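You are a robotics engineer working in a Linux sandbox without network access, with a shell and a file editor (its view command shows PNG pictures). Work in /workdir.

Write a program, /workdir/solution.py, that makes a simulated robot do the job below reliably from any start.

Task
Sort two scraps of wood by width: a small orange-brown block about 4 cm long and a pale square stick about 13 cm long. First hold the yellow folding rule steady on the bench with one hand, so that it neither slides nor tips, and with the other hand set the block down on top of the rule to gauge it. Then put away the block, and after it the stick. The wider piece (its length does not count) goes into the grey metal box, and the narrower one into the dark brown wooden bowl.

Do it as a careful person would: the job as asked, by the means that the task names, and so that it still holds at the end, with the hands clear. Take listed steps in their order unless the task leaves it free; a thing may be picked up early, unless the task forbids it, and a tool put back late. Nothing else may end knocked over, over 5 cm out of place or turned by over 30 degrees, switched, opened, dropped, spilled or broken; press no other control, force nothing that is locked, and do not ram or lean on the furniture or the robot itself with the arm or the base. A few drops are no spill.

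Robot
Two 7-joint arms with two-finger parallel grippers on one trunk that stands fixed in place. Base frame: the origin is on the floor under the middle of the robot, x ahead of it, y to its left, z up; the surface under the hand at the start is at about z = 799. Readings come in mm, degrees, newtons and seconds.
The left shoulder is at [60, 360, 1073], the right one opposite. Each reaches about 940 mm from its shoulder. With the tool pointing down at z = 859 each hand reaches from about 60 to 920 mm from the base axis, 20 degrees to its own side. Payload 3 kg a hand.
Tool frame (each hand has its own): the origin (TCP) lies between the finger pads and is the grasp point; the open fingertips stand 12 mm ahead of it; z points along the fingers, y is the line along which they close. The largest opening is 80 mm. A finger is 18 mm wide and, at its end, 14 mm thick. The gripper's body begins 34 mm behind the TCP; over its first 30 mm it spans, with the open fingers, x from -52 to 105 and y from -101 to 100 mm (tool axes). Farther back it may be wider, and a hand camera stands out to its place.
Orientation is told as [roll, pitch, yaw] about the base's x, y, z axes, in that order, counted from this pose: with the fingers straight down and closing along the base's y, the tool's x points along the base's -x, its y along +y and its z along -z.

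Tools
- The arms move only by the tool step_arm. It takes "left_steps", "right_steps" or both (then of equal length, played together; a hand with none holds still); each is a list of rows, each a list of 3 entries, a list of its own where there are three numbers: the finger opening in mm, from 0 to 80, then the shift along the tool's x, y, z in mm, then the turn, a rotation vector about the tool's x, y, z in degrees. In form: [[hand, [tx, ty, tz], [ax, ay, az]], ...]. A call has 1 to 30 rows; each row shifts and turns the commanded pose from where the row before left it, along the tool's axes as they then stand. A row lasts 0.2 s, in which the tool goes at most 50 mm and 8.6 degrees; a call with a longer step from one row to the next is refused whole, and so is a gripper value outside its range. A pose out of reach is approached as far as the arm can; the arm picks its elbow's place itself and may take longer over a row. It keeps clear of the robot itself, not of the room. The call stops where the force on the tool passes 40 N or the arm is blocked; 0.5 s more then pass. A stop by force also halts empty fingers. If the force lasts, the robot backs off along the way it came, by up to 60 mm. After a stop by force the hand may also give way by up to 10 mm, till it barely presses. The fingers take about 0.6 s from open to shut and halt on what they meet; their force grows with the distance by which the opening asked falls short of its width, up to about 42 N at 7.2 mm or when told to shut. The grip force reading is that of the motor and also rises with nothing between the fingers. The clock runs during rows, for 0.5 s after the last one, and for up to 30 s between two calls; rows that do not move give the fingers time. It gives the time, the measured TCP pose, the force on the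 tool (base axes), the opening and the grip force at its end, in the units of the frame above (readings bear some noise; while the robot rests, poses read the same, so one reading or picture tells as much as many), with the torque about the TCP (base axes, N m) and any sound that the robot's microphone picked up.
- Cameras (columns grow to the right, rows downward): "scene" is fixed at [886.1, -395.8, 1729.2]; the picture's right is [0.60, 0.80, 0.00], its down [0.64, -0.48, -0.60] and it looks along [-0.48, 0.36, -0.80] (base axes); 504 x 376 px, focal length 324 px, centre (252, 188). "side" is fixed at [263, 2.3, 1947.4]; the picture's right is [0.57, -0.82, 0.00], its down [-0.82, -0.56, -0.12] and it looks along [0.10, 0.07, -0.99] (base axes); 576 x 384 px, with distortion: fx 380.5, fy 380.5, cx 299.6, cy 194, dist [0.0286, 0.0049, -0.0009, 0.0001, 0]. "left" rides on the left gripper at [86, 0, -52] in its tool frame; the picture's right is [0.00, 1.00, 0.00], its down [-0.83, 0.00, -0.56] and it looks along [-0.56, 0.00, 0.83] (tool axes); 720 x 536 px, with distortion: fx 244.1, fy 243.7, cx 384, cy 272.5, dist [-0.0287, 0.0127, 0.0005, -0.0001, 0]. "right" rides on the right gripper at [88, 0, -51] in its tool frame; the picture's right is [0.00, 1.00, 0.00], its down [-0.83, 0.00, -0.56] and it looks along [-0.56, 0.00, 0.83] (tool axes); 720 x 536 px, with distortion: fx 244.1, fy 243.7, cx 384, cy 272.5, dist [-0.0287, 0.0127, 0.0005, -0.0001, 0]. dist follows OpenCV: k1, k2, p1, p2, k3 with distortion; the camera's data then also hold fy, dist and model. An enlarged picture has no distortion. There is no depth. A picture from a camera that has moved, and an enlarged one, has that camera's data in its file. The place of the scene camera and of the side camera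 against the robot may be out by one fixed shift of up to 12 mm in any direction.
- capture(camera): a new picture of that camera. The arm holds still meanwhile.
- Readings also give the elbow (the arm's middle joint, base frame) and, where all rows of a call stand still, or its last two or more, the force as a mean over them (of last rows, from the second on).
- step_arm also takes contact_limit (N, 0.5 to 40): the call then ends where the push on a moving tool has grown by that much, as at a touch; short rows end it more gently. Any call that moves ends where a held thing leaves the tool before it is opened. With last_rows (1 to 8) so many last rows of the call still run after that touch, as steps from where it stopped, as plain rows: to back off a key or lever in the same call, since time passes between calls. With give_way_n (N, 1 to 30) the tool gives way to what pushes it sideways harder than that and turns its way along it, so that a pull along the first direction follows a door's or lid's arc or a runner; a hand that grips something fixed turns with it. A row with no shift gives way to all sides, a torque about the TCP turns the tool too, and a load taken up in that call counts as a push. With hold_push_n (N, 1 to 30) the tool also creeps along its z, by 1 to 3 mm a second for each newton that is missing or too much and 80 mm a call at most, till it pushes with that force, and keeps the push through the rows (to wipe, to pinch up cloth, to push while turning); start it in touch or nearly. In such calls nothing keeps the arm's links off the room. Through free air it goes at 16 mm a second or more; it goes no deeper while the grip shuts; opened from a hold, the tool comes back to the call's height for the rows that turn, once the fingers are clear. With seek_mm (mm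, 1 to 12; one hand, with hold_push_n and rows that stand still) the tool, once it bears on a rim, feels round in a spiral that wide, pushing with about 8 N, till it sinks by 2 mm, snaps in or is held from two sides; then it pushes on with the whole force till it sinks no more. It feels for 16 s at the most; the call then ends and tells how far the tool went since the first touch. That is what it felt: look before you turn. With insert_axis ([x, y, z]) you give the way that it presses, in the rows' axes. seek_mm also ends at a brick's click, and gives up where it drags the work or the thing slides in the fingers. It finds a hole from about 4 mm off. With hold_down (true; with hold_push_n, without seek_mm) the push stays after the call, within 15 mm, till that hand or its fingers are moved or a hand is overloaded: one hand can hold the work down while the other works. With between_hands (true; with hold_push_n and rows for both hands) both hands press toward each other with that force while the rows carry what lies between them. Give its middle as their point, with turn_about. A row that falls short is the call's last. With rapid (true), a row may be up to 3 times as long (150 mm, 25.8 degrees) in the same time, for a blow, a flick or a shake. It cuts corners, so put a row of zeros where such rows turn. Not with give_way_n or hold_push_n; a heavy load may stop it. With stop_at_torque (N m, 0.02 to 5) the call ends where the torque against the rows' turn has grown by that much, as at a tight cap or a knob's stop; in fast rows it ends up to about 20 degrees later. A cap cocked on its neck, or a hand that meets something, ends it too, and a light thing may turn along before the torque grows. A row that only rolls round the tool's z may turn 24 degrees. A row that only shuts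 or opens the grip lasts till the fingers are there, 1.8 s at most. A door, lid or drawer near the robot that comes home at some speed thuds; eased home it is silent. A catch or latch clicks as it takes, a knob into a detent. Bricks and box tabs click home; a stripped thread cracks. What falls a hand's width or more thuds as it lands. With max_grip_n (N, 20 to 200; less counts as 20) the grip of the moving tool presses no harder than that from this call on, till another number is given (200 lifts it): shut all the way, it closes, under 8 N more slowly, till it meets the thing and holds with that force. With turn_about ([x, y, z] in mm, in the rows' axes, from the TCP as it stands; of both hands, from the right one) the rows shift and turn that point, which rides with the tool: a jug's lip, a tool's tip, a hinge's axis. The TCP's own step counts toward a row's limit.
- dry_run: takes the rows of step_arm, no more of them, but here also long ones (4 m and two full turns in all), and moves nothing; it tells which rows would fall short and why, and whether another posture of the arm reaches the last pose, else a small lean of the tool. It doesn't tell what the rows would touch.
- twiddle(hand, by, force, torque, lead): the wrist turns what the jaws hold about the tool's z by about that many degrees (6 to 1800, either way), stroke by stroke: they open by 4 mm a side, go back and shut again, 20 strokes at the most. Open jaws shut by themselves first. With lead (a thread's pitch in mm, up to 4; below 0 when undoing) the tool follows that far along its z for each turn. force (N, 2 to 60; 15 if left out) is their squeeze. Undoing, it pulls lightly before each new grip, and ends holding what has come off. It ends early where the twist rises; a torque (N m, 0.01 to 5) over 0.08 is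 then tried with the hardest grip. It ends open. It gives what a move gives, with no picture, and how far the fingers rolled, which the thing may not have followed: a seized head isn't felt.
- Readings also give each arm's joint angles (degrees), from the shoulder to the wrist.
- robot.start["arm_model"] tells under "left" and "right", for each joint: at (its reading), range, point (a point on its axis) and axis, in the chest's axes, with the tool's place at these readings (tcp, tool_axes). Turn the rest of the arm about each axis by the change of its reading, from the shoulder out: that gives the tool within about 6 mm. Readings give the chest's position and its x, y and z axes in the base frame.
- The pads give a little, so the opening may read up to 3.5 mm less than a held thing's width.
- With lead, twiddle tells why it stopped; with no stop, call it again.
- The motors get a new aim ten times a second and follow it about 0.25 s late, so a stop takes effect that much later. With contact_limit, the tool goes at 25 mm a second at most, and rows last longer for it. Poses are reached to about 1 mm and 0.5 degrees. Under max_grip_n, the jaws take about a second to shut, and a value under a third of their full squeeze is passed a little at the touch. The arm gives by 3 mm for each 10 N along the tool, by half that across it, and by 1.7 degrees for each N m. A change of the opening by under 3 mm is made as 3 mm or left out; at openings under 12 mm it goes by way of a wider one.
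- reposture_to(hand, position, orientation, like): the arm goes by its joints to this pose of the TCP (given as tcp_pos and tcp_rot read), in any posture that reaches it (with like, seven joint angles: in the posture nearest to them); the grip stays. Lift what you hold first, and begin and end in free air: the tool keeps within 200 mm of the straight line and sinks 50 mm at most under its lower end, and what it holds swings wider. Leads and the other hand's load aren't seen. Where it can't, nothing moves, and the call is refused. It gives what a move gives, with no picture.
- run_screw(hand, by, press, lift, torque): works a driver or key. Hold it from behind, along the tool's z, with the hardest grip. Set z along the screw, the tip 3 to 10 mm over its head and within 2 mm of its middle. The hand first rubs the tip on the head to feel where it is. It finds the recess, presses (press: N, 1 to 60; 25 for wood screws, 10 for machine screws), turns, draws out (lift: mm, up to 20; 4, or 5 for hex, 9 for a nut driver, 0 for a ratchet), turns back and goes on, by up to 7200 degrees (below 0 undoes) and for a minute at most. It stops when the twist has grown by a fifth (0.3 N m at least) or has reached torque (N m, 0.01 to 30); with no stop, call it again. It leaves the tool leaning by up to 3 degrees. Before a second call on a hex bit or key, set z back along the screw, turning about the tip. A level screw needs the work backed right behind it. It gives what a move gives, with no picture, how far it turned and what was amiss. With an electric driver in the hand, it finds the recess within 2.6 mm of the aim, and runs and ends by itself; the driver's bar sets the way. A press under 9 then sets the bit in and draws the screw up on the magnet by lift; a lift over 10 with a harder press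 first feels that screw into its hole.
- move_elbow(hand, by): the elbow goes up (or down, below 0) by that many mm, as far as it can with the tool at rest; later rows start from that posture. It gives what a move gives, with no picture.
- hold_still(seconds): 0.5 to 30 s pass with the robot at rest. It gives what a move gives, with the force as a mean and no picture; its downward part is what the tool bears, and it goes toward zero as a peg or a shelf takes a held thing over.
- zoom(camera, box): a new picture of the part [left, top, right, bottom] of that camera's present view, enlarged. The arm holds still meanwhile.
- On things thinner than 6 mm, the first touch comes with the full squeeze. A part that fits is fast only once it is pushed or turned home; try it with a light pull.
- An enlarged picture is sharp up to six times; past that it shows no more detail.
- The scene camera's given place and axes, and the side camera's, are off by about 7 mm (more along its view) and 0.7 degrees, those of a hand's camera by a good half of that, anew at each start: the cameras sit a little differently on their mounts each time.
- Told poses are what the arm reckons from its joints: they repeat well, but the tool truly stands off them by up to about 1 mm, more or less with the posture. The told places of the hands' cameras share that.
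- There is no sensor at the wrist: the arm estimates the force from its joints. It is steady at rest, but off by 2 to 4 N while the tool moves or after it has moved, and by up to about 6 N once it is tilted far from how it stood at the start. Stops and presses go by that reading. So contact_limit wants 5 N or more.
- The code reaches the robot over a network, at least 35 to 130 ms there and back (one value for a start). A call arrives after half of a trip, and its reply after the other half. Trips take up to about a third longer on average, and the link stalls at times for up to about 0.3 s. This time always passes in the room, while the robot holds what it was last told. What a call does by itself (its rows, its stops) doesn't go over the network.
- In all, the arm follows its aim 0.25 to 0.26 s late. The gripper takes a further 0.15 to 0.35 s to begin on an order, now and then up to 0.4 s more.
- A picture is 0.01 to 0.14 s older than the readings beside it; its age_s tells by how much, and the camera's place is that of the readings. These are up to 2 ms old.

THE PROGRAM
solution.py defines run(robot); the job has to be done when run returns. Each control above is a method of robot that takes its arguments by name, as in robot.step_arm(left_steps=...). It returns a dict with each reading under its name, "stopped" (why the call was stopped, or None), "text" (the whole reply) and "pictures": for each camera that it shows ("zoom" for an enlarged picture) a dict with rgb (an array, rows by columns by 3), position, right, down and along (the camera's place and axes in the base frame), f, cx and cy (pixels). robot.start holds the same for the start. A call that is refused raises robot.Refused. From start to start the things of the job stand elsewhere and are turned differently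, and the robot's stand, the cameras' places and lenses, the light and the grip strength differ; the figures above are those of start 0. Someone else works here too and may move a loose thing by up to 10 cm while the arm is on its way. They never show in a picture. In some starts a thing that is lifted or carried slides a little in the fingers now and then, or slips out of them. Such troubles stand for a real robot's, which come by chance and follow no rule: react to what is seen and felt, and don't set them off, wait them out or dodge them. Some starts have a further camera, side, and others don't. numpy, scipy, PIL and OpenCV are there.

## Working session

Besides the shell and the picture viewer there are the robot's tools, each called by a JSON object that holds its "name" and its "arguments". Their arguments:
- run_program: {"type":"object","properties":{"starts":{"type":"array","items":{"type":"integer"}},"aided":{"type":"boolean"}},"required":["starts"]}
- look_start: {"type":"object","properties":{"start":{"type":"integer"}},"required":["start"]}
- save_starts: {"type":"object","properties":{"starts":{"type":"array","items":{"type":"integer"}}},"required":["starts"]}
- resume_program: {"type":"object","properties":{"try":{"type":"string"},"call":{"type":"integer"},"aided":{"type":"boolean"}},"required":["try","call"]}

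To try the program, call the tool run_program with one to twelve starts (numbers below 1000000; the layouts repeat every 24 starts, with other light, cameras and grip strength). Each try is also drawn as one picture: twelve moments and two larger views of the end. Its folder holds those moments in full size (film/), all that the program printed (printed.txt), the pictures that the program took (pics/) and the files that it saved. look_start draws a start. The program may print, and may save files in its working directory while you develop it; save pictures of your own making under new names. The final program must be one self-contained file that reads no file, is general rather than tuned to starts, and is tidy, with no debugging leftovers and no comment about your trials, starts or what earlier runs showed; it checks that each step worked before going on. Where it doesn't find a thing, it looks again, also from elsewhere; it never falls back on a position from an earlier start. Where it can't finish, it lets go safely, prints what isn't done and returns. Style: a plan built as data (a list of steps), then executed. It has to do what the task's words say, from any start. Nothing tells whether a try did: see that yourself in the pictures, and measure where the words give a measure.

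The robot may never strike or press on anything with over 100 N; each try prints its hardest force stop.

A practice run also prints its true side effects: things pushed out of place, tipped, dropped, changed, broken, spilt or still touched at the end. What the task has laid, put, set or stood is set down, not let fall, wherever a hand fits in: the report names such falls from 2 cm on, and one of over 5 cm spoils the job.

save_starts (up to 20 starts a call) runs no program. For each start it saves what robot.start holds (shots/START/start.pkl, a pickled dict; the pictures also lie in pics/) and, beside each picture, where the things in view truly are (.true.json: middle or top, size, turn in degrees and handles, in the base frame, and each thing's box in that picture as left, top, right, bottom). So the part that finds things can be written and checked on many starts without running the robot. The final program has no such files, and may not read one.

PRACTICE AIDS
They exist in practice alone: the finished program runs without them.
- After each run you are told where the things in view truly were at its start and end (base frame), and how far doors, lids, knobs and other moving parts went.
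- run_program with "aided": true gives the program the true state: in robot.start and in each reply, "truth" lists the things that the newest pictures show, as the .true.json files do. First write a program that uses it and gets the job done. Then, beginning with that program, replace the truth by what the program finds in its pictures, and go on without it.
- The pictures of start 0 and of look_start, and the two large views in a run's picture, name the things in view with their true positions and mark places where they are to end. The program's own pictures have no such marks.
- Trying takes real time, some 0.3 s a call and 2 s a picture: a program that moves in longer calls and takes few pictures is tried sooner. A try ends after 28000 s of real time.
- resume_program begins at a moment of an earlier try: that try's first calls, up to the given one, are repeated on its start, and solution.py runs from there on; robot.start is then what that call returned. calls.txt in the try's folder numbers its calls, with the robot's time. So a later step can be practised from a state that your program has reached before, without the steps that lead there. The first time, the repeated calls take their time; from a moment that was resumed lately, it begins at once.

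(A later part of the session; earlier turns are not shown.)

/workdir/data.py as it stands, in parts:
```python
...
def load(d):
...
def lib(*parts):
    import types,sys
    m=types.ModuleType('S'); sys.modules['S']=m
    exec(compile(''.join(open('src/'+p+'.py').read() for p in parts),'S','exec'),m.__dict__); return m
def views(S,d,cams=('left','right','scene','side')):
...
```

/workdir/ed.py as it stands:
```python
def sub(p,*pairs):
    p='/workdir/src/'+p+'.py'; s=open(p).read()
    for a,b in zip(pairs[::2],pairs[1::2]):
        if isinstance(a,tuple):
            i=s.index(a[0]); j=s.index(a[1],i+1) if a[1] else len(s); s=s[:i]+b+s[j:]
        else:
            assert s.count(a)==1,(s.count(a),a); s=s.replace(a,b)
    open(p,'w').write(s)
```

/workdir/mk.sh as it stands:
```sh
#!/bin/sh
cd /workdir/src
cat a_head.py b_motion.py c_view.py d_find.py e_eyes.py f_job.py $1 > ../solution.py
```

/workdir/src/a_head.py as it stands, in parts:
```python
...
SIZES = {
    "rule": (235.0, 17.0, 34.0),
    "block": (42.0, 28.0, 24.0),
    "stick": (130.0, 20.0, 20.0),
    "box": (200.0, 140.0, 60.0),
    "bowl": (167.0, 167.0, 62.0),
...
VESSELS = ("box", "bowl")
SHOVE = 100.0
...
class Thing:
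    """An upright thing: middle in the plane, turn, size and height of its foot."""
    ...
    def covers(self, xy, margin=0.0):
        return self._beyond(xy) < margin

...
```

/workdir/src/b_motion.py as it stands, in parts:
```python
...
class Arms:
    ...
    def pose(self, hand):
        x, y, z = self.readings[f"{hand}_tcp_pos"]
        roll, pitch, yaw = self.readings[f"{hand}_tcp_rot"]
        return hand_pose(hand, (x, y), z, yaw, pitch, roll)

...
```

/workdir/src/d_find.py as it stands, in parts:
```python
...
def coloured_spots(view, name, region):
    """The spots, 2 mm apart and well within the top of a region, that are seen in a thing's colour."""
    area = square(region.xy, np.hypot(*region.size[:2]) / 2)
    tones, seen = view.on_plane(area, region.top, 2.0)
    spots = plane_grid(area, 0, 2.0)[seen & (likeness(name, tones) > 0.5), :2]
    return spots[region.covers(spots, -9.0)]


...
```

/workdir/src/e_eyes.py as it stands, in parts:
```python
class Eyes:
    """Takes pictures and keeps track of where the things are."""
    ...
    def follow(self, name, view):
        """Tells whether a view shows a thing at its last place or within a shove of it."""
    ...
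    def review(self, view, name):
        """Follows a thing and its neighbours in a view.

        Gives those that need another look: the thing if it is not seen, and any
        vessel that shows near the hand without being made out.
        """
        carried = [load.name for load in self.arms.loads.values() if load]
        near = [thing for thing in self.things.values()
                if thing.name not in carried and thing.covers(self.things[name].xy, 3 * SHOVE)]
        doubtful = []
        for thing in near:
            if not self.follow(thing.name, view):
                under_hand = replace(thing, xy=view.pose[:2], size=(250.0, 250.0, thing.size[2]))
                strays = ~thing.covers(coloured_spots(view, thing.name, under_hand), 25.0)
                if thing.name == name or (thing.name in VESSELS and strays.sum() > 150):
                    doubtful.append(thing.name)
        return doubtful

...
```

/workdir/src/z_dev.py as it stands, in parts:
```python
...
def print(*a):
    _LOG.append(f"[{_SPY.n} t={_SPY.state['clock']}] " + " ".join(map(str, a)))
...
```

View /workdir/v/m.png

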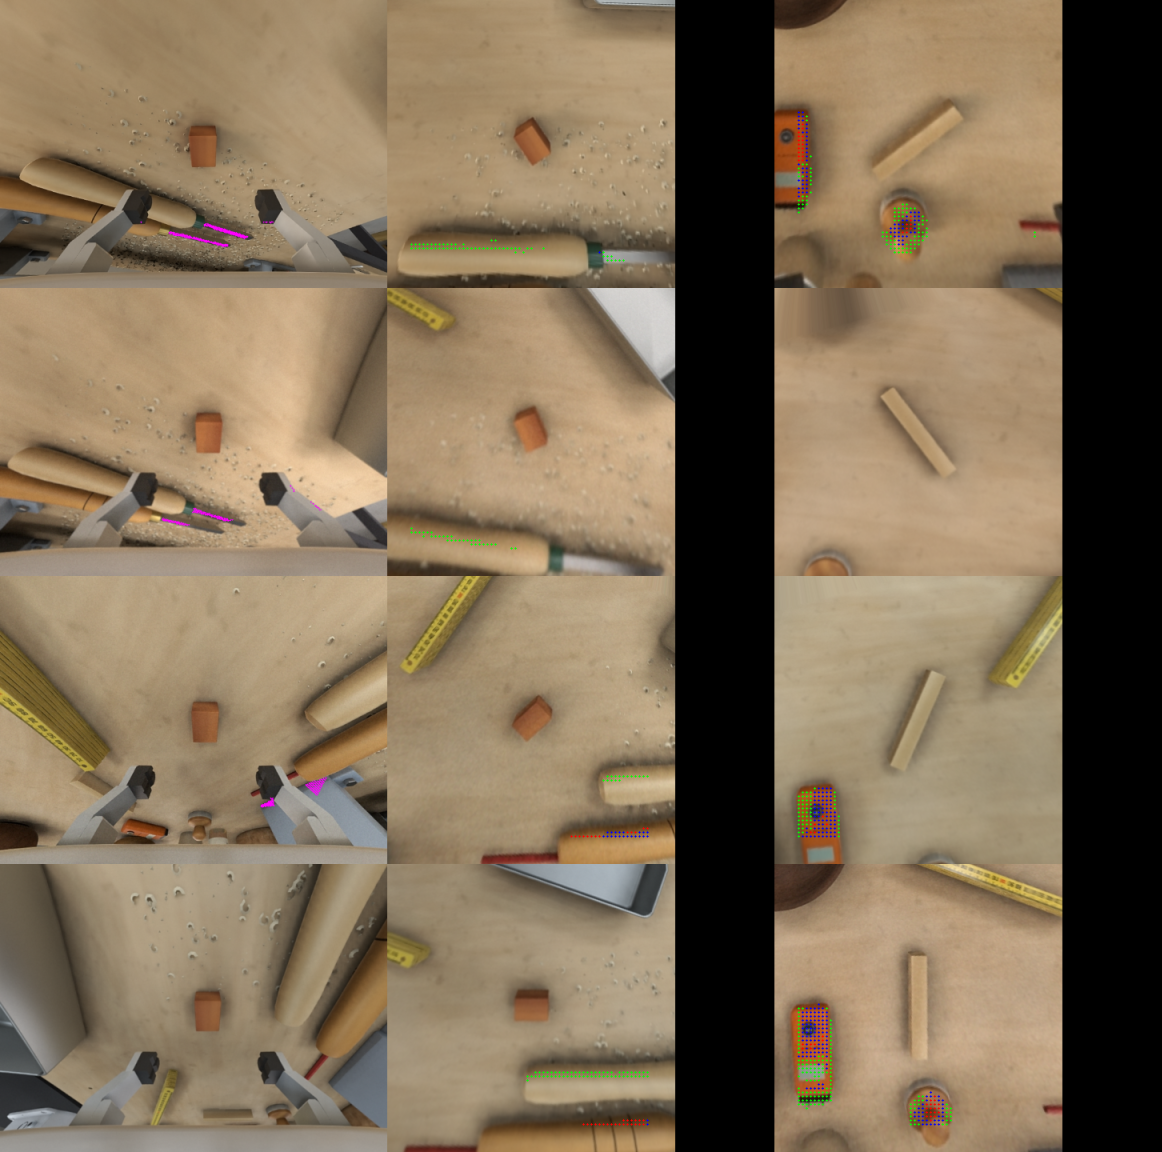

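```bash
cd /workdir && sed -i 's/strays.sum() > 150/strays.sum() > 350/' src/e_eyes.py && ./mk.sh z_dev.py && python -c "import solution"
```

```text
(no output)
```

{"name": "run_program", "arguments": {"starts": [15], "aided": true}}

```text
start 15: the program ran to its end; ended at 187 s after 126 calls; force stops 0; side effects: none; picture: runs/008_start15/film.png
truly, at the start (base frame, mm): folding rule middle [493.0, -6.0, 812.0], turned 150.0 degrees; wood offcut middle [677.0, 88.0, 807.0], turned 164.0 degrees; offcut tray middle [449.0, 227.0, 825.0], turned 75.0 degrees; ash pen blank middle [631.0, -395.0, 805.0], turned 84.0 degrees; walnut bowl middle [492.0, -445.0, 826.0], turned 0.0 degrees; skew scraper middle [738.0, 326.0, 813.0], turned 93.0 degrees; tailstock lock lever middle [952.0, 47.0, 1025.0], turned to -0.0 degrees (shut 0.0, open 80.0); dovetail scraper middle [806.0, 292.0, 813.0], turned 96.0 degrees; meter power button middle [747.0, -332.0, 818.0], slid to -0.0 (shut 0.0, open 2.0); banjo lock lever middle [867.0, 509.0, 934.0], turned to -0.0 degrees (shut 0.0, open 70.0); moisture meter middle [788.0, -328.0, 806.0], turned 5.0 degrees; pencil middle [854.0, 65.0, 799.0], turned 91.0 degrees; tailstock middle [1050.0, 73.0, 1050.0], slid to 0.0 (shut 0.0, open 380.0); tool rest lock handle middle [942.0, 526.0, 1057.0], turned to -0.0 degrees (shut 0.0, open 50.0)
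truly, at the end (base frame, mm): folding rule middle [492.0, -5.0, 812.0], turned 150.0 degrees; wood offcut middle [448.0, 227.0, 811.0], turned 165.0 degrees; offcut tray middle [449.0, 227.0, 825.0], turned 75.0 degrees; ash pen blank middle [491.0, -444.0, 837.0], turned 160.0 degrees; walnut bowl middle [492.0, -445.0, 826.0], turned -1.0 degrees; paint brush middle [668.0, -595.0, 802.0], turned -83.0 degrees; meter power button middle [747.0, -332.0, 818.0], slid to -0.0 (shut 0.0, open 2.0); skew scraper middle [738.0, 326.0, 813.0], turned 93.0 degrees
truly, parts that move: tailstock lock lever turns from 0 (shut) to 80 (open) degrees: -0 at the start, -0 to -0 on the way, -0 at the end; meter power button slides from 0 (shut) to 2 (open) mm: -0 at the start, -0 to -0 on the way, -0 at the end; banjo lock lever turns from 0 (shut) to 70 (open) degrees: -0 at the start, -0 to -0 on the way, -0 at the end; tailstock slides from 0 (shut) to 380 (open) mm: 0 at the start, 0 to 0 on the way, 0 at the end; tool rest lock handle turns from 0 (shut) to 50 (open) degrees: -0 at the start, -0 to -0 on the way, -0 at the end
```

```bash
cd /workdir && python sm.py 'runs/008*'; grep "lower\|OK put\|took" runs/008_start15/dev.txt | cut -c1-170
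```

```text
008_start15 bench 796.2(255) 794.8(634) 795 ev 1.05 1.36 0.70 1.46 1.16 126 t=186.9 DONE
      [18 t=30.5]   follow block True err [ 3.5 -0.5] yaw -0.6 top 0.5 q 1.41 seen 1.00
      [103 t=155.1]   grasps 14 (23.2, [635.9, -348.3, 812.5, 0.0, 0.0, -96.3], 15.0)
      [114 t=169.2]    MOVED stick [631, -395, 805] 83.0 -> [632, -396, 825] 83.0 tilt 1 [420, 429.7, 1085.2] [636.4, -348.7, 832.9]
      [116 t=173.4]    MOVED stick [632, -396, 825] 83.0 -> [497, -443, 886] 151.0 tilt 1 [419.9, 429.8, 1085.2] [454, -419.3, 894]
      [119 t=174.9]    MOVED stick [497, -443, 886] 151.0 -> [490, -444, 886] 160.0 tilt 0 [419.9, 429.8, 1085.2] [444.6, -427.6, 893.4]
      [120 t=177.5]    MOVED stick [490, -444, 886] 160.0 -> [490, -444, 846] 160.0 tilt 0 [419.9, 429.8, 1085.2] [444.3, -427.6, 854.3]
      [121 t=180.9]    MOVED stick [490, -444, 846] 160.0 -> [491, -444, 838] 160.0 tilt 0 [419.9, 429.8, 1085.2] [445.2, -428.1, 845.5]
[31 t=47.8]   took block [-0.1 -0.2  0.2  0.1 -0.2  0.3] 28.0
[48 t=76.5]   took rule [ 1.4 -1.3 -0.3  0.2 -0.2 -0.1] 16.8
[55 t=86.6]   lower True [-0.   0.   0.1  0.1  0.   0.3]
[79 t=113.1]   took block [-0.9  0.9 -0.2  0.2 -0.5 -0. ] 27.2
[93 t=140.7]   lower True [-0.1  0.5 -0.2 -0.3  0.   0.1]
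[96 t=144.5] OK put_in left block box {'block': ([448.0, 227.0, 811.0], 165.0, 0), 'box': ([449.0, 227.0, 825.0], 75.0, 0)}
[113 t=167.6]   took stick [ 0.3  0.6  0.3  0.  -0.4 -0.2] 19.2
[122 t=181.9]   lower True [ 0.8 -0.5 -1.  -0.3  0.  -0. ]
[125 t=184.9] OK put_in right stick bowl {'stick': ([491.0, -444.0, 837.0], 160.0, 2), 'bowl': ([492.0, -445.0, 826.0], -1.0, 0)}
```

```bash
cd /workdir && python - <<'E'
from ed import sub
sub('z_dev','min(d.values()) > 38','min(d.values()) > (38 if n == "block" else 55)')
sub('e_eyes',("    def review(","    def lies_in"),'''    def intrudes(self, vessel, target, view):
        """Whether a view shows a vessel's colour where, after a shove, it would bar the way to a target."""
        spots = coloured_spots(view, vessel.name, replace(vessel, xy=view.pose[:2], size=(250, 250, vessel.size[2])))
        strays = vessel.covers(spots, SHOVE) & ~vessel.covers(spots, 25.0)
        return vessel.top > target.top + 10 and strays.sum() > 300

    def review(self, view, name):
        """Follows a thing and its neighbours in a view.

        Gives those that need another look: the thing if it is not seen, and any
        vessel that seems to be in the way without being made out.
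        """
        target = self.things[name]
        carried = [load.name for load in self.arms.loads.values() if load]
        near = [thing for thing in self.things.values() if thing.name not in carried and thing.covers(target.xy, 3 * SHOVE)]
        unseen = [thing for thing in near if not self.follow(thing.name, view)]
        return [thing.name for thing in unseen
                if thing is target or (thing.name in VESSELS and self.intrudes(thing, target, view))]

''')
E
./mk.sh z_dev.py && export OMP_NUM_THREADS=1 && python - <<'E'
from data import *
import types
S=lib('a_head','b_motion','c_view','d_find','e_eyes','f_job')
D,b=views(S,'runs/008_start15'); D=D[2:]
E=S.Eyes(None,types.SimpleNamespace(loads={})); E.bench=b
for r in D[6:9]:
    T=r['truth']
    for n in S.SIZES: E.things[n]=S.Thing(n,np.array(T[n]['centre'][:2]),T[n]['yaw'],S.SIZES[n],b)
    print(r['name'],E.review(r['view'],'block'))
E
```

```text
014_left []
018_left []
021_left []
```

{"name": "run_program", "arguments": {"starts": [12,14,16,17,18,19,24,25,26,27], "aided": true}}

```text
start 12: the program ran to its end; ended at 172 s after 114 calls; force stops 0; side effects: none; picture: runs/009_start12/film.png
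truly, at the start (base frame, mm): folding rule middle [374.0, -17.0, 826.0], turned -51.0 degrees; wood offcut middle [571.0, -16.0, 821.0], turned 73.0 degrees; offcut tray middle [441.0, 408.0, 839.0], turned -38.0 degrees; ash pen blank middle [572.0, -181.0, 819.0], turned -8.0 degrees; walnut bowl middle [377.0, -385.0, 840.0], turned 15.0 degrees; skew scraper middle [755.0, 209.0, 827.0], turned 81.0 degrees; banjo lock lever middle [919.0, 363.0, 948.0], turned to -0.0 degrees (shut 0.0, open 70.0); dovetail scraper middle [815.0, 163.0, 827.0], turned 84.0 degrees; tool rest lock handle middle [996.0, 364.0, 1071.0], turned to -0.0 degrees (shut 0.0, open 50.0); tool rest stem middle [990.0, 414.0, 1080.0], slid to -0.0 (shut 0.0, open 35.0); meter power button middle [631.0, -436.0, 832.0], slid to -0.0 (shut 0.0, open 2.0); moisture meter middle [672.0, -441.0, 820.0], turned -7.0 degrees; tool rest banjo middle [1039.0, 409.0, 1009.0], slid to 0.0 (shut 0.0, open 85.0); felt buffer middle [763.0, -305.0, 833.0], turned -97.0 degrees
truly, at the end (base frame, mm): folding rule middle [373.0, -17.0, 826.0], turned -51.0 degrees; wood offcut middle [441.0, 409.0, 825.0], turned 142.0 degrees; offcut tray middle [441.0, 408.0, 839.0], turned -38.0 degrees; ash pen blank middle [377.0, -385.0, 851.0], turned -14.0 degrees; walnut bowl middle [377.0, -385.0, 840.0], turned 15.0 degrees; meter power button middle [631.0, -436.0, 832.0], slid to -0.0 (shut 0.0, open 2.0); moisture meter middle [672.0, -441.0, 820.0], turned -7.0 degrees; paint brush middle [499.0, -677.0, 816.0], turned -95.0 degrees; oak bowl middle [677.0, -577.0, 838.0], turned -97.0 degrees; wax tin lid middle [569.0, -726.0, 841.0], turned -97.0 degrees; wax tin middle [569.0, -726.0, 826.0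], turned -97.0 degrees
truly, parts that move: banjo lock lever turns from 0 (shut) to 70 (open) degrees: -0 at the start, -0 to -0 on the way, -0 at the end; tool rest lock handle turns from 0 (shut) to 50 (open) degrees: -0 at the start, -0 to -0 on the way, -0 at the end; tool rest stem slides from 0 (shut) to 35 (open) mm: -0 at the start, -0 to -0 on the way, -0 at the end; meter power button slides from 0 (shut) to 2 (open) mm: -0 at the start, -0 to -0 on the way, -0 at the end; tool rest banjo slides from 0 (shut) to 85 (open) mm: 0 at the start, 0 to 0 on the way, 0 at the end; tailstock lock lever turns from 0 (shut) to 80 (open) degrees: -0 at the start, -0 to -0 on the way, -0 at the end

start 14: the program ran to its end; ended at 180 s after 130 calls; force stops 0; side effects: none; picture: runs/009_start14/film.png
truly, at the start (base frame, mm): folding rule middle [376.0, 246.0, 818.0], turned -167.0 degrees; wood offcut middle [547.0, 89.0, 813.0], turned -132.0 degrees; offcut tray middle [526.0, 437.0, 831.0], turned -97.0 degrees; ash pen blank middle [607.0, -185.0, 811.0], turned -3.0 degrees; walnut bowl middle [403.0, -313.0, 832.0], turned 126.0 degrees; tailstock lock lever middle [919.0, 5.0, 1030.0], turned to -0.0 degrees (shut 0.0, open 80.0); oil bottle cap middle [910.0, -264.0, 954.0], turned -88.0 degrees; tailstock handwheel middle [1014.0, -59.0, 1181.0], turned to 0.0 degrees (shut 0.0, open 9000.0); skew scraper middle [722.0, 296.0, 818.0], turned 90.0 degrees; felt buffer middle [804.0, -212.0, 825.0], turned -88.0 degrees; banjo lock lever middle [863.0, 471.0, 940.0], turned to -0.0 degrees (shut 0.0, open 70.0); tailstock quill middle [1011.0, 53.0, 1179.0], slid to 0.0 (shut 0.0, open 75.0); finishing oil bottle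 middle [910.0, -264.0, 880.0], turned -88.0 degrees; tailstock middle [1018.0, 24.0, 1056.0], slid to 0.0 (shut 0.0, open 380.0); meter power button middle [691.0, -360.0, 823.0], slid to -0.0 (shut 0.0, open 2.0); dovetail scraper middle [788.0, 259.0, 818.0], turned 93.0 degrees
truly, at the end (base frame, mm): folding rule middle [378.0, 248.0, 818.0], turned -167.0 degrees; wood offcut middle [454.0, 267.0, 847.0], turned -166.0 degrees; offcut tray middle [526.0, 437.0, 831.0], turned -97.0 degrees; ash pen blank middle [607.0, -185.0, 811.0], turned -3.0 degrees; walnut bowl middle [403.0, -313.0, 832.0], turned 126.0 degrees; paint brush middle [595.0, -618.0, 807.0], turned -86.0 degrees; meter power button middle [691.0, -360.0, 823.0], slid to -0.0 (shut 0.0, open 2.0); moisture meter middle [732.0, -359.0, 812.0], turned 2.0 degrees; wax tin lid middle [671.0, -656.0, 832.0], turned -88.0 degrees; oak bowl middle [757.0, -493.0, 829.0], turned -88.0 degrees; skew scraper middle [722.0, 296.0, 818.0], turned 90.0 degrees; wax tin middle [671.0, -656.0, 818.0], turned -88.0 degrees
truly, parts that move: tailstock lock lever turns from 0 (shut) to 80 (open) degrees: -0 at the start, -0 to -0 on the way, -0 at the end; tailstock handwheel turns from 0 (shut) to 9000 (open) degrees: 0 at the start, 0 to 0 on the way, 0 at the end; banjo lock lever turns from 0 (shut) to 70 (open) degrees: -0 at the start, -0 to -0 on the way, -0 at the end; tailstock quill slides from 0 (shut) to 75 (open) mm: 0 at the start, 0 to 0 on the way, 0 at the end; tailstock slides from 0 (shut) to 380 (open) mm: 0 at the start, 0 to 0 on the way, 0 at the end; meter power button slides from 0 (shut) to 2 (open) mm: -0 at the start, -0 to -0 on the way, -0 at the end

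start 16: the program ran to its end; ended at 163 s after 108 calls; force stops 0; side effects: none; picture: runs/009_start16/film.png
truly, at the start (base frame, mm): folding rule middle [477.0, 23.0, 821.0], turned 162.0 degrees; wood offcut middle [585.0, 257.0, 816.0], turned 140.0 degrees; offcut tray middle [444.0, 315.0, 834.0], turned 81.0 degrees; ash pen blank middle [697.0, -151.0, 814.0], turned 95.0 degrees; walnut bowl middle [460.0, -281.0, 835.0], turned 134.0 degrees; meter power button middle [748.0, -283.0, 827.0], slid to -0.0 (shut 0.0, open 2.0); skew scraper middle [746.0, 375.0, 822.0], turned 92.0 degrees; moisture meter middle [789.0, -279.0, 815.0], turned 5.0 degrees; dovetail scraper middle [814.0, 340.0, 822.0], turned 95.0 degrees; tailstock lock lever middle [958.0, 93.0, 1034.0], turned to -0.0 degrees (shut 0.0, open 80.0); oak bowl middle [820.0, -412.0, 833.0], turned -85.0 degrees; oil bottle cap middle [962.0, -175.0, 958.0], turned -85.0 degrees; pencil middle [859.0, 112.0, 808.0], turned 91.0 degrees; felt buffer middle [853.0, -129.0, 828.0], turned -85.0 degrees
truly, at the end (base frame, mm): folding rule middle [475.0, 24.0, 821.0], turned 162.0 degrees; wood offcut middle [443.0, 316.0, 820.0], turned 171.0 degrees; offcut tray middle [444.0, 315.0, 834.0], turned 81.0 degrees; ash pen blank middle [459.0, -282.0, 846.0], turned 61.0 degrees; walnut bowl middle [460.0, -281.0, 835.0], turned 135.0 degrees; paint brush middle [665.0, -545.0, 811.0], turned -83.0 degrees; skew scraper middle [746.0, 375.0, 822.0], turned 92.0 degrees; wax tin lid middle [743.0, -579.0, 836.0], turned -85.0 degrees; meter power button middle [748.0, -283.0, 827.0], slid to -0.0 (shut 0.0, open 2.0); wax tin middle [743.0, -579.0, 821.0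], turned -85.0 degrees
truly, parts that move: meter power button slides from 0 (shut) to 2 (open) mm: -0 at the start, -0 to -0 on the way, -0 at the end; tailstock lock lever turns from 0 (shut) to 80 (open) degrees: -0 at the start, -0 to -0 on the way, -0 at the end; banjo lock lever turns from 0 (shut) to 70 (open) degrees: -0 at the start, -0 to -0 on the way, -0 at the end; cherry faceplate screw turns from 0 (shut) to 180 (open) degrees: 0 at the start, 0 to 0 on the way, 0 at the end

start 17: the program ran to its end; ended at 183 s after 120 calls; force stops 0; side effects: none; picture: runs/009_start17/film.png
truly, at the start (base frame, mm): folding rule middle [460.0, 32.0, 821.0], turned 145.0 degrees; wood offcut middle [622.0, 114.0, 816.0], turned 133.0 degrees; offcut tray middle [484.0, 394.0, 834.0], turned 145.0 degrees; ash pen blank middle [602.0, -140.0, 814.0], turned 156.0 degrees; walnut bowl middle [483.0, -488.0, 835.0], turned 92.0 degrees; meter power button middle [714.0, -268.0, 827.0], slid to -0.0 (shut 0.0, open 2.0); moisture meter middle [755.0, -264.0, 815.0], turned 6.0 degrees; skew scraper middle [693.0, 389.0, 821.0], turned 94.0 degrees; oak bowl middle [790.0, -396.0, 832.0], turned -84.0 degrees; felt buffer middle [814.0, -111.0, 828.0], turned -84.0 degrees; dovetail scraper middle [762.0, 357.0, 821.0], turned 97.0 degrees; paint brush middle [639.0, -533.0, 810.0], turned -82.0 degrees; oil bottle cap middle [925.0, -155.0, 957.0], turned -84.0 degrees; tailstock lock lever middle [912.0, 114.0, 1033.0], turned to -0.0 degrees (shut 0.0, open 80.0); wax tin lid middle [718.0, -564.0, 835.0], turned -84.0 degrees; oil cup middle [894.0, -243.0, 826.0], turned -84.0 degrees
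truly, at the end (base frame, mm): folding rule middle [460.0, 33.0, 821.0], turned 145.0 degrees; wood offcut middle [484.0, 393.0, 820.0], turned 145.0 degrees; offcut tray middle [484.0, 394.0, 834.0], turned 145.0 degrees; ash pen blank middle [483.0, -489.0, 845.0], turned 157.0 degrees; walnut bowl middle [483.0, -488.0, 835.0], turned 92.0 degrees; paint brush middle [639.0, -533.0, 810.0], turned -82.0 degrees; skew scraper middle [693.0, 389.0, 821.0], turned 94.0 degrees; wax tin lid middle [718.0, -564.0, 835.0], turned -84.0 degrees; wax tin middle [718.0, -564.0, 821.0], turned -84.0 degrees; meter power button middle [714.0, -268.0, 827.0], slid to -0.0 (shut 0.0, open 2.0); dovetail scraper middle [762.0, 357.0, 821.0], turned 97.0 degrees
truly, parts that move: meter power button slides from 0 (shut) to 2 (open) mm: -0 at the start, -0 to -0 on the way, -0 at the end; tailstock lock lever turns from 0 (shut) to 80 (open) degrees: -0 at the start, -0 to -0 on the way, -0 at the end; banjo lock lever turns from 0 (shut) to 70 (open) degrees: -0 at the start, -0 to -0 on the way, -0 at the end

start 18: the program ran to its end; ended at 161 s after 113 calls; force stops 0; side effects: none; picture: runs/009_start18/film.png
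truly, at the start (base frame, mm): folding rule middle [378.0, 73.0, 816.0], turned -7.0 degrees; wood offcut middle [576.0, 304.0, 811.0], turned 52.0 degrees; offcut tray middle [449.0, 479.0, 829.0], turned 158.0 degrees; ash pen blank middle [572.0, -213.0, 809.0], turned 148.0 degrees; walnut bowl middle [414.0, -541.0, 830.0], turned 128.0 degrees; meter power button middle [673.0, -350.0, 822.0], slid to -0.0 (shut 0.0, open 2.0); oil bottle cap middle [894.0, -259.0, 953.0], turned -90.0 degrees; moisture meter middle [714.0, -350.0, 810.0], turned 0.0 degrees; felt buffer middle [789.0, -205.0, 823.0], turned -90.0 degrees; skew scraper middle [718.0, 305.0, 817.0], turned 88.0 degrees; tailstock lock lever middle [909.0, 10.0, 1029.0], turned to -0.0 degrees (shut 0.0, open 80.0); finishing oil bottle middle [894.0, -259.0, 878.0], turned -90.0 degrees
truly, at the end (base frame, mm): folding rule middle [377.0, 73.0, 816.0], turned -7.0 degrees; wood offcut middle [449.0, 478.0, 815.0], turned -22.0 degrees; offcut tray middle [449.0, 479.0, 829.0], turned 158.0 degrees; ash pen blank middle [414.0, -542.0, 841.0], turned 155.0 degrees; walnut bowl middle [414.0, -541.0, 830.0], turned 128.0 degrees; paint brush middle [572.0, -606.0, 806.0], turned -88.0 degrees; meter power button middle [673.0, -350.0, 822.0], slid to -0.0 (shut 0.0, open 2.0); wax tin lid middle [647.0, -646.0, 831.0], turned -90.0 degrees; moisture meter middle [714.0, -350.0, 810.0], turned 0.0 degrees; oak bowl middle [736.0, -485.0, 828.0], turned -90.0 degrees; wax tin middle [647.0, -646.0, 816.0], turned -90.0 degrees; skew scraper middle [718.0, 305.0, 817.0], turned 88.0 degrees
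truly, parts that move: meter power button slides from 0 (shut) to 2 (open) mm: -0 at the start, -0 to -0 on the way, -0 at the end; tailstock lock lever turns from 0 (shut) to 80 (open) degrees: -0 at the start, -0 to -0 on the way, -0 at the end; banjo lock lever turns from 0 (shut) to 70 (open) degrees: -0 at the start, -0 to -0 on the way, -0 at the end

start 19: the program ran to its end; ended at 163 s after 111 calls; force stops 0; side effects: none; picture: runs/009_start19/film.png
truly, at the start (base frame, mm): folding rule middle [449.0, -63.0, 813.0], turned 173.0 degrees; wood offcut middle [721.0, -43.0, 808.0], turned 141.0 degrees; offcut tray middle [473.0, 481.0, 826.0], turned -84.0 degrees; ash pen blank middle [704.0, -168.0, 806.0], turned -168.0 degrees; walnut bowl middle [403.0, -500.0, 827.0], turned -16.0 degrees; skew scraper middle [780.0, 236.0, 814.0], turned 87.0 degrees; meter power button middle [716.0, -419.0, 819.0], slid to -0.0 (shut 0.0, open 2.0); dovetail scraper middle [844.0, 195.0, 814.0], turned 90.0 degrees
truly, at the end (base frame, mm): folding rule middle [447.0, -62.0, 813.0], turned 173.0 degrees; wood offcut middle [473.0, 480.0, 812.0], turned -174.0 degrees; offcut tray middle [473.0, 481.0, 826.0], turned -84.0 degrees; ash pen blank middle [403.0, -500.0, 838.0], turned -180.0 degrees; walnut bowl middle [403.0, -500.0, 827.0], turned -16.0 degrees; meter power button middle [716.0, -419.0, 819.0], slid to -0.0 (shut 0.0, open 2.0); paint brush middle [608.0, -671.0, 803.0], turned -89.0 degrees; moisture meter middle [758.0, -420.0, 807.0], turned -1.0 degrees
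truly, parts that move: meter power button slides from 0 (shut) to 2 (open) mm: -0 at the start, -0 to -0 on the way, -0 at the end; tailstock lock lever turns from 0 (shut) to 80 (open) degrees: -0 at the start, -0 to -0 on the way, -0 at the end; banjo lock lever turns from 0 (shut) to 70 (open) degrees: -0 at the start, -0 to -0 on the way, -0 at the end; tailstock slides from 0 (shut) to 380 (open) mm: 0 at the start, 0 to 0 on the way, 0 at the end; tailstock quill slides from 0 (shut) to 75 (open) mm: 0 at the start, 0 to 0 on the way, 0 at the end; tailstock handwheel turns from 0 (shut) to 9000 (open) degrees: 0 at the start, 0 to 0 on the way, 0 at the end; cherry faceplate screw turns from 0 (shut) to 180 (open) degrees: 0 at the start, 0 to 0 on the way, 0 at the end

start 24: the program ran to its end; ended at 171 s after 114 calls; force stops 0; side effects: none; picture: runs/009_start24/film.png
truly, at the start (base frame, mm): folding rule middle [398.0, 105.0, 813.0], turned 105.0 degrees; wood offcut middle [615.0, 299.0, 808.0], turned -146.0 degrees; offcut tray middle [376.0, 468.0, 826.0], turned -92.0 degrees; ash pen blank middle [730.0, -166.0, 806.0], turned 128.0 degrees; walnut bowl middle [492.0, -318.0, 827.0], turned 110.0 degrees; skew scraper middle [755.0, 327.0, 814.0], turned 89.0 degrees
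truly, at the end (base frame, mm): folding rule middle [399.0, 106.0, 813.0], turned 104.0 degrees; wood offcut middle [377.0, 468.0, 812.0], turned 178.0 degrees; offcut tray middle [376.0, 468.0, 826.0], turned -92.0 degrees; ash pen blank middle [492.0, -317.0, 838.0], turned 166.0 degrees; walnut bowl middle [492.0, -318.0, 827.0], turned 110.0 degrees; paint brush middle [620.0, -587.0, 803.0], turned -87.0 degrees; meter power button middle [718.0, -330.0, 819.0], slid to -0.0 (shut 0.0, open 2.0); wax tin lid middle [696.0, -625.0, 828.0], turned -89.0 degrees; wax tin middle [696.0, -625.0, 813.0], turned -89.0 degrees; moisture meter middle [759.0, -329.0, 807.0], turned 1.0 degrees; skew scraper middle [755.0, 327.0, 814.0], turned 89.0 degrees; oak bowl middle [783.0, -463.0, 825.0], turned -89.0 degrees
truly, parts that move: meter power button slides from 0 (shut) to 2 (open) mm: -0 at the start, -0 to -0 on the way, -0 at the end; tailstock lock lever turns from 0 (shut) to 80 (open) degrees: -0 at the start, -0 to -0 on the way, -0 at the end; banjo lock lever turns from 0 (shut) to 70 (open) degrees: -0 at the start, -0 to -0 on the way, -0 at the end; tailstock handwheel turns from 0 (shut) to 9000 (open) degrees: 0 at the start, 0 to 0 on the way, 0 at the end; cherry faceplate screw turns from 0 (shut) to 180 (open) degrees: 0 at the start, 0 to 0 on the way, 0 at the end

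start 25: the program ran to its end; ended at 163 s after 112 calls; force stops 0; side effects: none; picture: runs/009_start25/film.png
truly, at the start (base frame, mm): folding rule middle [513.0, -70.0, 808.0], turned -110.0 degrees; wood offcut middle [616.0, 179.0, 803.0], turned 90.0 degrees; offcut tray middle [401.0, 239.0, 821.0], turned -109.0 degrees; ash pen blank middle [671.0, -161.0, 801.0], turned 0.0 degrees; walnut bowl middle [461.0, -328.0, 822.0], turned 118.0 degrees; meter power button middle [696.0, -298.0, 814.0], slid to -0.0 (shut 0.0, open 2.0); moisture meter middle [737.0, -296.0, 802.0], turned 3.0 degrees; skew scraper middle [708.0, 359.0, 809.0], turned 91.0 degrees; dovetail scraper middle [775.0, 323.0, 809.0], turned 94.0 degrees; tailstock lock lever middle [913.0, 73.0, 1021.0], turned to -0.0 degrees (shut 0.0, open 80.0); oak bowl middle [765.0, -429.0, 820.0], turned -87.0 degrees; paint brush middle [608.0, -559.0, 798.0], turned -85.0 degrees; banjo lock lever middle [843.0, 538.0, 930.0], turned to -0.0 degrees (shut 0.0, open 70.0); felt buffer middle [804.0, -147.0, 815.0], turned -87.0 degrees; oil bottle cap middle [912.0, -196.0, 945.0], turned -87.0 degrees; tool rest lock handle middle [919.0, 552.0, 1053.0], turned to -0.0 degrees (shut 0.0, open 50.0)
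truly, at the end (base frame, mm): folding rule middle [514.0, -70.0, 808.0], turned -110.0 degrees; wood offcut middle [400.0, 239.0, 807.0], turned 71.0 degrees; offcut tray middle [401.0, 239.0, 821.0], turned -109.0 degrees; ash pen blank middle [460.0, -328.0, 832.0], turned 3.0 degrees; walnut bowl middle [461.0, -328.0, 822.0], turned 117.0 degrees; paint brush middle [608.0, -559.0, 798.0], turned -85.0 degrees; wax tin lid middle [685.0, -594.0, 823.0], turned -87.0 degrees; skew scraper middle [708.0, 359.0, 809.0], turned 91.0 degrees; meter power button middle [696.0, -298.0, 814.0], slid to -0.0 (shut 0.0, open 2.0); wax tin middle [685.0, -594.0, 808.0], turned -87.0 degrees; oak bowl middle [765.0, -429.0, 820.0], turned -87.0 degrees; moisture meter middle [737.0, -296.0, 802.0], turned 3.0 degrees
truly, parts that move: meter power button slides from 0 (shut) to 2 (open) mm: -0 at the start, -0 to -0 on the way, -0 at the end; tailstock lock lever turns from 0 (shut) to 80 (open) degrees: -0 at the start, -0 to -0 on the way, -0 at the end; banjo lock lever turns from 0 (shut) to 70 (open) degrees: -0 at the start, -0 to -0 on the way, -0 at the end; tool rest lock handle turns from 0 (shut) to 50 (open) degrees: -0 at the start, -0 to -0 on the way, -0 at the end; tailstock slides from 0 (shut) to 380 (open) mm: 0 at the start, 0 to 0 on the way, 0 at the end; cherry faceplate screw turns from 0 (shut) to 180 (open) degrees: 0 at the start, 0 to 0 on the way, 0 at the end

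start 26: the program ran to its end; ended at 183 s after 117 calls; force stops 0; side effects: none; picture: runs/009_start26/film.png
truly, at the start (base frame, mm): folding rule middle [491.0, -187.0, 814.0], turned 83.0 degrees; wood offcut middle [732.0, 23.0, 809.0], turned 60.0 degrees; offcut tray middle [384.0, 489.0, 827.0], turned 108.0 degrees; ash pen blank middle [661.0, -181.0, 807.0], turned 87.0 degrees; walnut bowl middle [414.0, -497.0, 828.0], turned -15.0 degrees; meter power button middle [691.0, -384.0, 820.0], slid to -0.0 (shut 0.0, open 2.0); moisture meter middle [733.0, -383.0, 808.0], turned 1.0 degrees; felt buffer middle [806.0, -237.0, 821.0], turned -89.0 degrees; oak bowl middle [756.0, -518.0, 825.0], turned -89.0 degrees; oil bottle cap middle [912.0, -289.0, 950.0], turned -89.0 degrees; oil cup middle [873.0, -375.0, 819.0], turned -89.0 degrees; finishing oil bottle middle [912.0, -289.0, 876.0], turned -89.0 degrees; paint brush middle [594.0, -641.0, 803.0], turned -87.0 degrees
truly, at the end (base frame, mm): folding rule middle [494.0, -187.0, 814.0], turned 82.0 degrees; wood offcut middle [384.0, 490.0, 813.0], turned -162.0 degrees; offcut tray middle [384.0, 489.0, 827.0], turned 108.0 degrees; ash pen blank middle [412.0, -498.0, 839.0], turned 31.0 degrees; walnut bowl middle [413.0, -497.0, 828.0], turned -14.0 degrees; meter power button middle [691.0, -384.0, 820.0], slid to -0.0 (shut 0.0, open 2.0); paint brush middle [594.0, -641.0, 803.0], turned -87.0 degrees; moisture meter middle [733.0, -383.0, 808.0], turned 1.0 degrees; wax tin lid middle [669.0, -679.0, 828.0], turned -89.0 degrees; oak bowl middle [756.0, -518.0, 825.0], turned -89.0 degrees; skew scraper middle [728.0, 272.0, 814.0], turned 89.0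 degrees; wax tin middle [669.0, -679.0, 814.0], turned -89.0 degrees
truly, parts that move: meter power button slides from 0 (shut) to 2 (open) mm: -0 at the start, -0 to -0 on the way, -0 at the end; tailstock lock lever turns from 0 (shut) to 80 (open) degrees: -0 at the start, -0 to -0 on the way, -0 at the end; banjo lock lever turns from 0 (shut) to 70 (open) degrees: -0 at the start, -0 to -0 on the way, -0 at the end; tailstock slides from 0 (shut) to 380 (open) mm: 0 at the start, 0 to 0 on the way, 0 at the end; tailstock quill slides from 0 (shut) to 75 (open) mm: 0 at the start, 0 to 0 on the way, 0 at the end; tailstock handwheel turns from 0 (shut) to 9000 (open) degrees: 0 at the start, 0 to 0 on the way, 0 at the end; cherry faceplate screw turns from 0 (shut) to 180 (open) degrees: 0 at the start, 0 to 0 on the way, 0 at the end

start 27: the program ran to its end; ended at 170 s after 110 calls; force stops 0; side effects: none; picture: runs/009_start27/film.png
truly, at the start (base frame, mm): folding rule middle [477.0, 108.0, 807.0], turned -33.0 degrees; wood offcut middle [652.0, 180.0, 802.0], turned 38.0 degrees; offcut tray middle [438.0, 575.0, 820.0], turned -162.0 degrees; ash pen blank middle [615.0, -115.0, 800.0], turned -14.0 degrees; walnut bowl middle [513.0, -338.0, 822.0], turned 56.0 degrees; skew scraper middle [751.0, 313.0, 808.0], turned 91.0 degrees; oil bottle cap middle [948.0, -245.0, 944.0], turned -87.0 degrees; meter power button middle [730.0, -344.0, 813.0], slid to -0.0 (shut 0.0, open 2.0); moisture meter middle [771.0, -343.0, 801.0], turned 3.0 degrees; felt buffer middle [840.0, -194.0, 814.0], turned -87.0 degrees; dovetail scraper middle [817.0, 276.0, 808.0], turned 94.0 degrees; tailstock lock lever middle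 [952.0, 24.0, 1020.0], turned to -0.0 degrees (shut 0.0, open 80.0); banjo lock lever middle [888.0, 490.0, 930.0], turned to -0.0 degrees (shut 0.0, open 70.0); finishing oil bottle middle [948.0, -245.0, 869.0], turned -87.0 degrees; tailstock handwheel middle [1049.0, -38.0, 1171.0], turned to 0.0 degrees (shut 0.0, open 9000.0)
truly, at the end (base frame, mm): folding rule middle [477.0, 109.0, 807.0], turned -33.0 degrees; wood offcut middle [439.0, 575.0, 806.0], turned 18.0 degrees; offcut tray middle [438.0, 575.0, 820.0], turned -162.0 degrees; ash pen blank middle [513.0, -338.0, 832.0], turned -10.0 degrees; walnut bowl middle [513.0, -338.0, 822.0], turned 56.0 degrees; paint brush middle [638.0, -604.0, 797.0], turned -85.0 degrees; meter power button middle [730.0, -344.0, 813.0], slid to -0.0 (shut 0.0, open 2.0); wax tin lid middle [715.0, -640.0, 822.0], turned -87.0 degrees; skew scraper middle [751.0, 313.0, 808.0], turned 91.0 degrees
truly, parts that move: meter power button slides from 0 (shut) to 2 (open) mm: -0 at the start, -0 to -0 on the way, -0 at the end; tailstock lock lever turns from 0 (shut) to 80 (open) degrees: -0 at the start, -0 to -0 on the way, -0 at the end; banjo lock lever turns from 0 (shut) to 70 (open) degrees: -0 at the start, -0 to -0 on the way, -0 at the end; tailstock handwheel turns from 0 (shut) to 9000 (open) degrees: 0 at the start, 0 to 0 on the way, 0 at the end
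```

```bash
cd /workdir && python sm.py 'runs/009*'
```

```text
009_start12 bench 809.6(387) 808.8(349) 809 ev 0.93 1.75 1.41 0.88 0.88 114 t=172.0 DONE
      [27 t=44.3]    text left hand would fall short: row 11, 12 (row 11: the arm would meet the other arm; short by 12.0 mm and 0.0 degrees; another posture of the arm reaches the last pose)
      [33 t=56.9]    text left hand would fall short: row 9, 10 (row 9: the arm would meet the other arm; short by 10.0 mm and 0.0 degrees; another posture of the arm reaches the last pose)
009_start14 bench 800.1(512) 800.9(478) 801 ev 0.61 2.06 0.88 1.21 1.09 130 t=180.3 !!!!NOT DONE
      [28 t=46.6]    text left hand would fall short: row 2, 3, 4, 5, 6, 7, 8, 9 (row 2: joint 2, 4 at its end (1 is at the shoulder); short by 43.0 mm and 17.0 degrees; another posture of the arm
      [28 t=46.6]    text right hand would fall short: row 5, 6, 7, 8, 9, 10 (row 5: the arm would meet the other arm; short by 245.0 mm and 50.0 degrees; no clear posture reaches the last pose fr
      [29 t=46.6]    text left hand would fall short: row 2, 3, 4, 5, 6, 7, 8, 9, 10 (row 2: joint 2, 4 at its end (1 is at the shoulder); short by 62.0 mm and 24.0 degrees; another posture of the
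      [29 t=46.6]    text right hand would fall short: row 5, 6, 7, 8, 9, 10 (row 5: the arm would meet the other arm; short by 248.0 mm and 50.0 degrees; no clear posture reaches the last pose fr
      [30 t=46.6]    text right hand would fall short: row 6, 7 (row 6: the arm would meet the other arm; short by 4.0 mm and 0.0 degrees; another posture of the arm reaches the last pose)
      [31 t=46.6]    text right hand would fall short: row 5, 6, 7 (row 5: the arm would meet the other arm; short by 8.0 mm and 0.0 degrees; another posture of the arm reaches the last pose)
      [32 t=46.6]    text left hand would fall short: row 2, 3, 4, 5, 6, 7, 8, 9, 10 (row 2: joint 2, 4 at its end (1 is at the shoulder); short by 62.0 mm and 24.0 degrees; another posture of the
      [32 t=46.6]    text right hand would fall short: row 5, 6, 7, 8, 9, 10 (row 5: the arm would meet the other arm; short by 247.0 mm and 51.0 degrees; another posture of the arm reaches the la
      [37 t=56.8]    text right hand would fall short: row 3, 4, 5 (row 3: the arm would meet the other arm; short by 4.0 mm and 1.0 degrees; another posture of the arm reaches the last pose)
      [38 t=56.8]    text left hand would fall short: row 2, 3, 4, 5, 6, 7, 8, 9, 10, 11, 12 (row 2: joint 2, 7 at its end (1 is at the shoulder); short by 1.0 mm and 87.0 degrees; no clear postur
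      [36 t=56.8]   stances 64 (21.2, [284.0, 224.0, 833.0, 0.0, -30.0, 13.0], [454.0, 265.0, 851.0, 0.0, 0.0, -167.0])
      [78 t=114.6]    text right hand out of reach, approached as far as the arm can: row 5 (row 5: the arm would meet the other arm; short by 9.0 mm and 1.0 degrees)
      [78 t=114.6] Could not let go of the rule: the right hand fell short of its goal.
      [81 t=117.9]    text right hand out of reach, approached as far as the arm can: row 2 (row 2: the arm would meet the other arm; short by 9.0 mm and 1.0 degrees)
      [83 t=119.6]    text right hand out of reach, approached as far as the arm can: row 2 (row 2: the arm would meet the other arm; short by 9.0 mm and 1.0 degrees)
      [83 t=119.6] Could not let go of the rule: the right hand fell short of its goal.
      [86 t=122.9]    text right hand out of reach, approached as far as the arm can: row 2 (row 2: the arm would meet the other arm; short by 9.0 mm and 1.0 degrees)
      [88 t=124.7]    text right hand out of reach, approached as far as the arm can: row 2 (row 2: the arm would meet the other arm; short by 9.0 mm and 1.0 degrees)
      [88 t=124.7] Could not let go of the rule: the right hand fell short of its goal.
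      [91 t=128]    text right hand out of reach, approached as far as the arm can: row 2 (row 2: the arm would meet the other arm; short by 9.0 mm and 1.0 degrees)
      [93 t=129.7]    text right hand out of reach, approached as far as the arm can: row 2 (row 2: the arm would meet the other arm; short by 9.0 mm and 1.0 degrees)
      [93 t=129.7] Could not let go of the rule: the right hand fell short of its goal.
      [96 t=133]    text right hand out of reach, approached as far as the arm can: row 2 (row 2: the arm would meet the other arm; short by 9.0 mm and 1.0 degrees)
      [98 t=134.8]    text right hand out of reach, approached as far as the arm can: row 2 (row 2: the arm would meet the other arm; short by 9.0 mm and 1.0 degrees)
      [98 t=134.8] Could not let go of the rule: the right hand fell short of its goal.
      [101 t=138.1]    text right hand out of reach, approached as far as the arm can: row 2 (row 2: the arm would meet the other arm; short by 9.0 mm and 1.0 degrees)
      [103 t=139.8]    text right hand out of reach, approached as far as the arm can: row 2 (row 2: the arm would meet the other arm; short by 9.0 mm and 1.0 degrees)
      [103 t=139.8] Could not let go of the rule: the right hand fell short of its goal.
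      [106 t=143.1]    text right hand out of reach, approached as far as the arm can: row 2 (row 2: the arm would meet the other arm; short by 9.0 mm and 1.0 degrees)
      [108 t=144.9]    text right hand out of reach, approached as far as the arm can: row 2 (row 2: the arm would meet the other arm; short by 9.0 mm and 1.0 degrees)
      [108 t=144.9] Could not let go of the rule: the right hand fell short of its goal.
      [111 t=148.2]    text right hand out of reach, approached as far as the arm can: row 2 (row 2: the arm would meet the other arm; short by 9.0 mm and 1.0 degrees)
      [113 t=149.9]    text right hand out of reach, approached as far as the arm can: row 2 (row 2: the arm would meet the other arm; short by 9.0 mm and 1.0 degrees)
      [113 t=149.9] Could not let go of the rule: the right hand fell short of its goal.
      [116 t=153.2]    text right hand out of reach, approached as far as the arm can: row 2 (row 2: the arm would meet the other arm; short by 9.0 mm and 1.0 degrees)
      [118 t=155]    text right hand out of reach, approached as far as the arm can: row 2 (row 2: the arm would meet the other arm; short by 9.0 mm and 1.0 degrees)
      [118 t=155] Could not let go of the rule: the right hand fell short of its goal.
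      [121 t=158.3]    text right hand out of reach, approached as far as the arm can: row 2 (row 2: the arm would meet the other arm; short by 9.0 mm and 1.0 degrees)
      [130 t=180.3] Not done: take the block up again; let go of the rule; put the block into the box; bring that hand clear; pick up the stick; put the stick into the bowl; bring the hands clear.
009_start16 bench 804.0(481) 804.1(431) 804 ev 1.15 1.63 1.13 1.16 1.29 108 t=162.9 DONE
      [15 t=25.9]   grasps 19 (14.2, [585.0, 257.5, 827.7, 0.0, 0.0, -40.0], 12.3)
009_start17 bench 803.9(289) 804.2(613) 804 ev 1.01 1.75 1.12 1.24 1.04 120 t=183.0 DONE
009_start18 bench 799.2(453) 799.5(407) 799 ev 1.16 1.47 1.28 0.82 0.64 113 t=160.7 DONE
      [15 t=26.7]   grasps 37 (13.9, [569.1, 294.8, 816.4, 0.0, 0.0, 52.1], 19.0)
      [30 t=50.2]   stances 92 (14.7, [471.0, 62.0, 823.0, 0.0, 30.0, -7.0], [309.0, 81.0, 850.0, 0.0, 0.0, -7.0])
009_start19 bench 795.9(653) 796.1(544) 796 ev 1.05 1.43 0.89 0.74 0.71 111 t=162.6 DONE
      [29 t=51.0]   stances 100 (21.0, [542.0, -73.0, 820.0, 0.0, 30.0, -7.0], [369.0, -53.0, 847.0, 0.0, 0.0, -7.0])
009_start24 bench 796.4(776) 796.2(506) 796 ev 1.06 1.50 0.97 0.48 1.32 114 t=170.7 DONE
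      [12 t=24.9]   follow rule True err [ 7.2 -1.9] yaw -0.4 top 0.3 q 1.28 seen 0.56
009_start25 bench 791.4(528) 791.0(171) 791 ev 1.43 1.69 1.29 1.12 1.19 112 t=162.8 DONE
      [30 t=50.3]   stances 24 (12.8, [480.0, -161.0, 823.0, 0.0, 0.0, 70.0], [539.0, 4.0, 842.0, 0.0, 0.0, -110.0])
      slides stick@101/148.7s [-0. -0.  3.] tilt0
009_start26 bench 797.1(676) 796.7(583) 797 ev 1.34 1.49 1.46 0.50 0.76 117 t=182.7 DONE
009_start27 bench 790.8(668) 790.7(525) 790 ev 1.28 1.21 1.11 0.51 1.31 110 t=169.8 DONE
```

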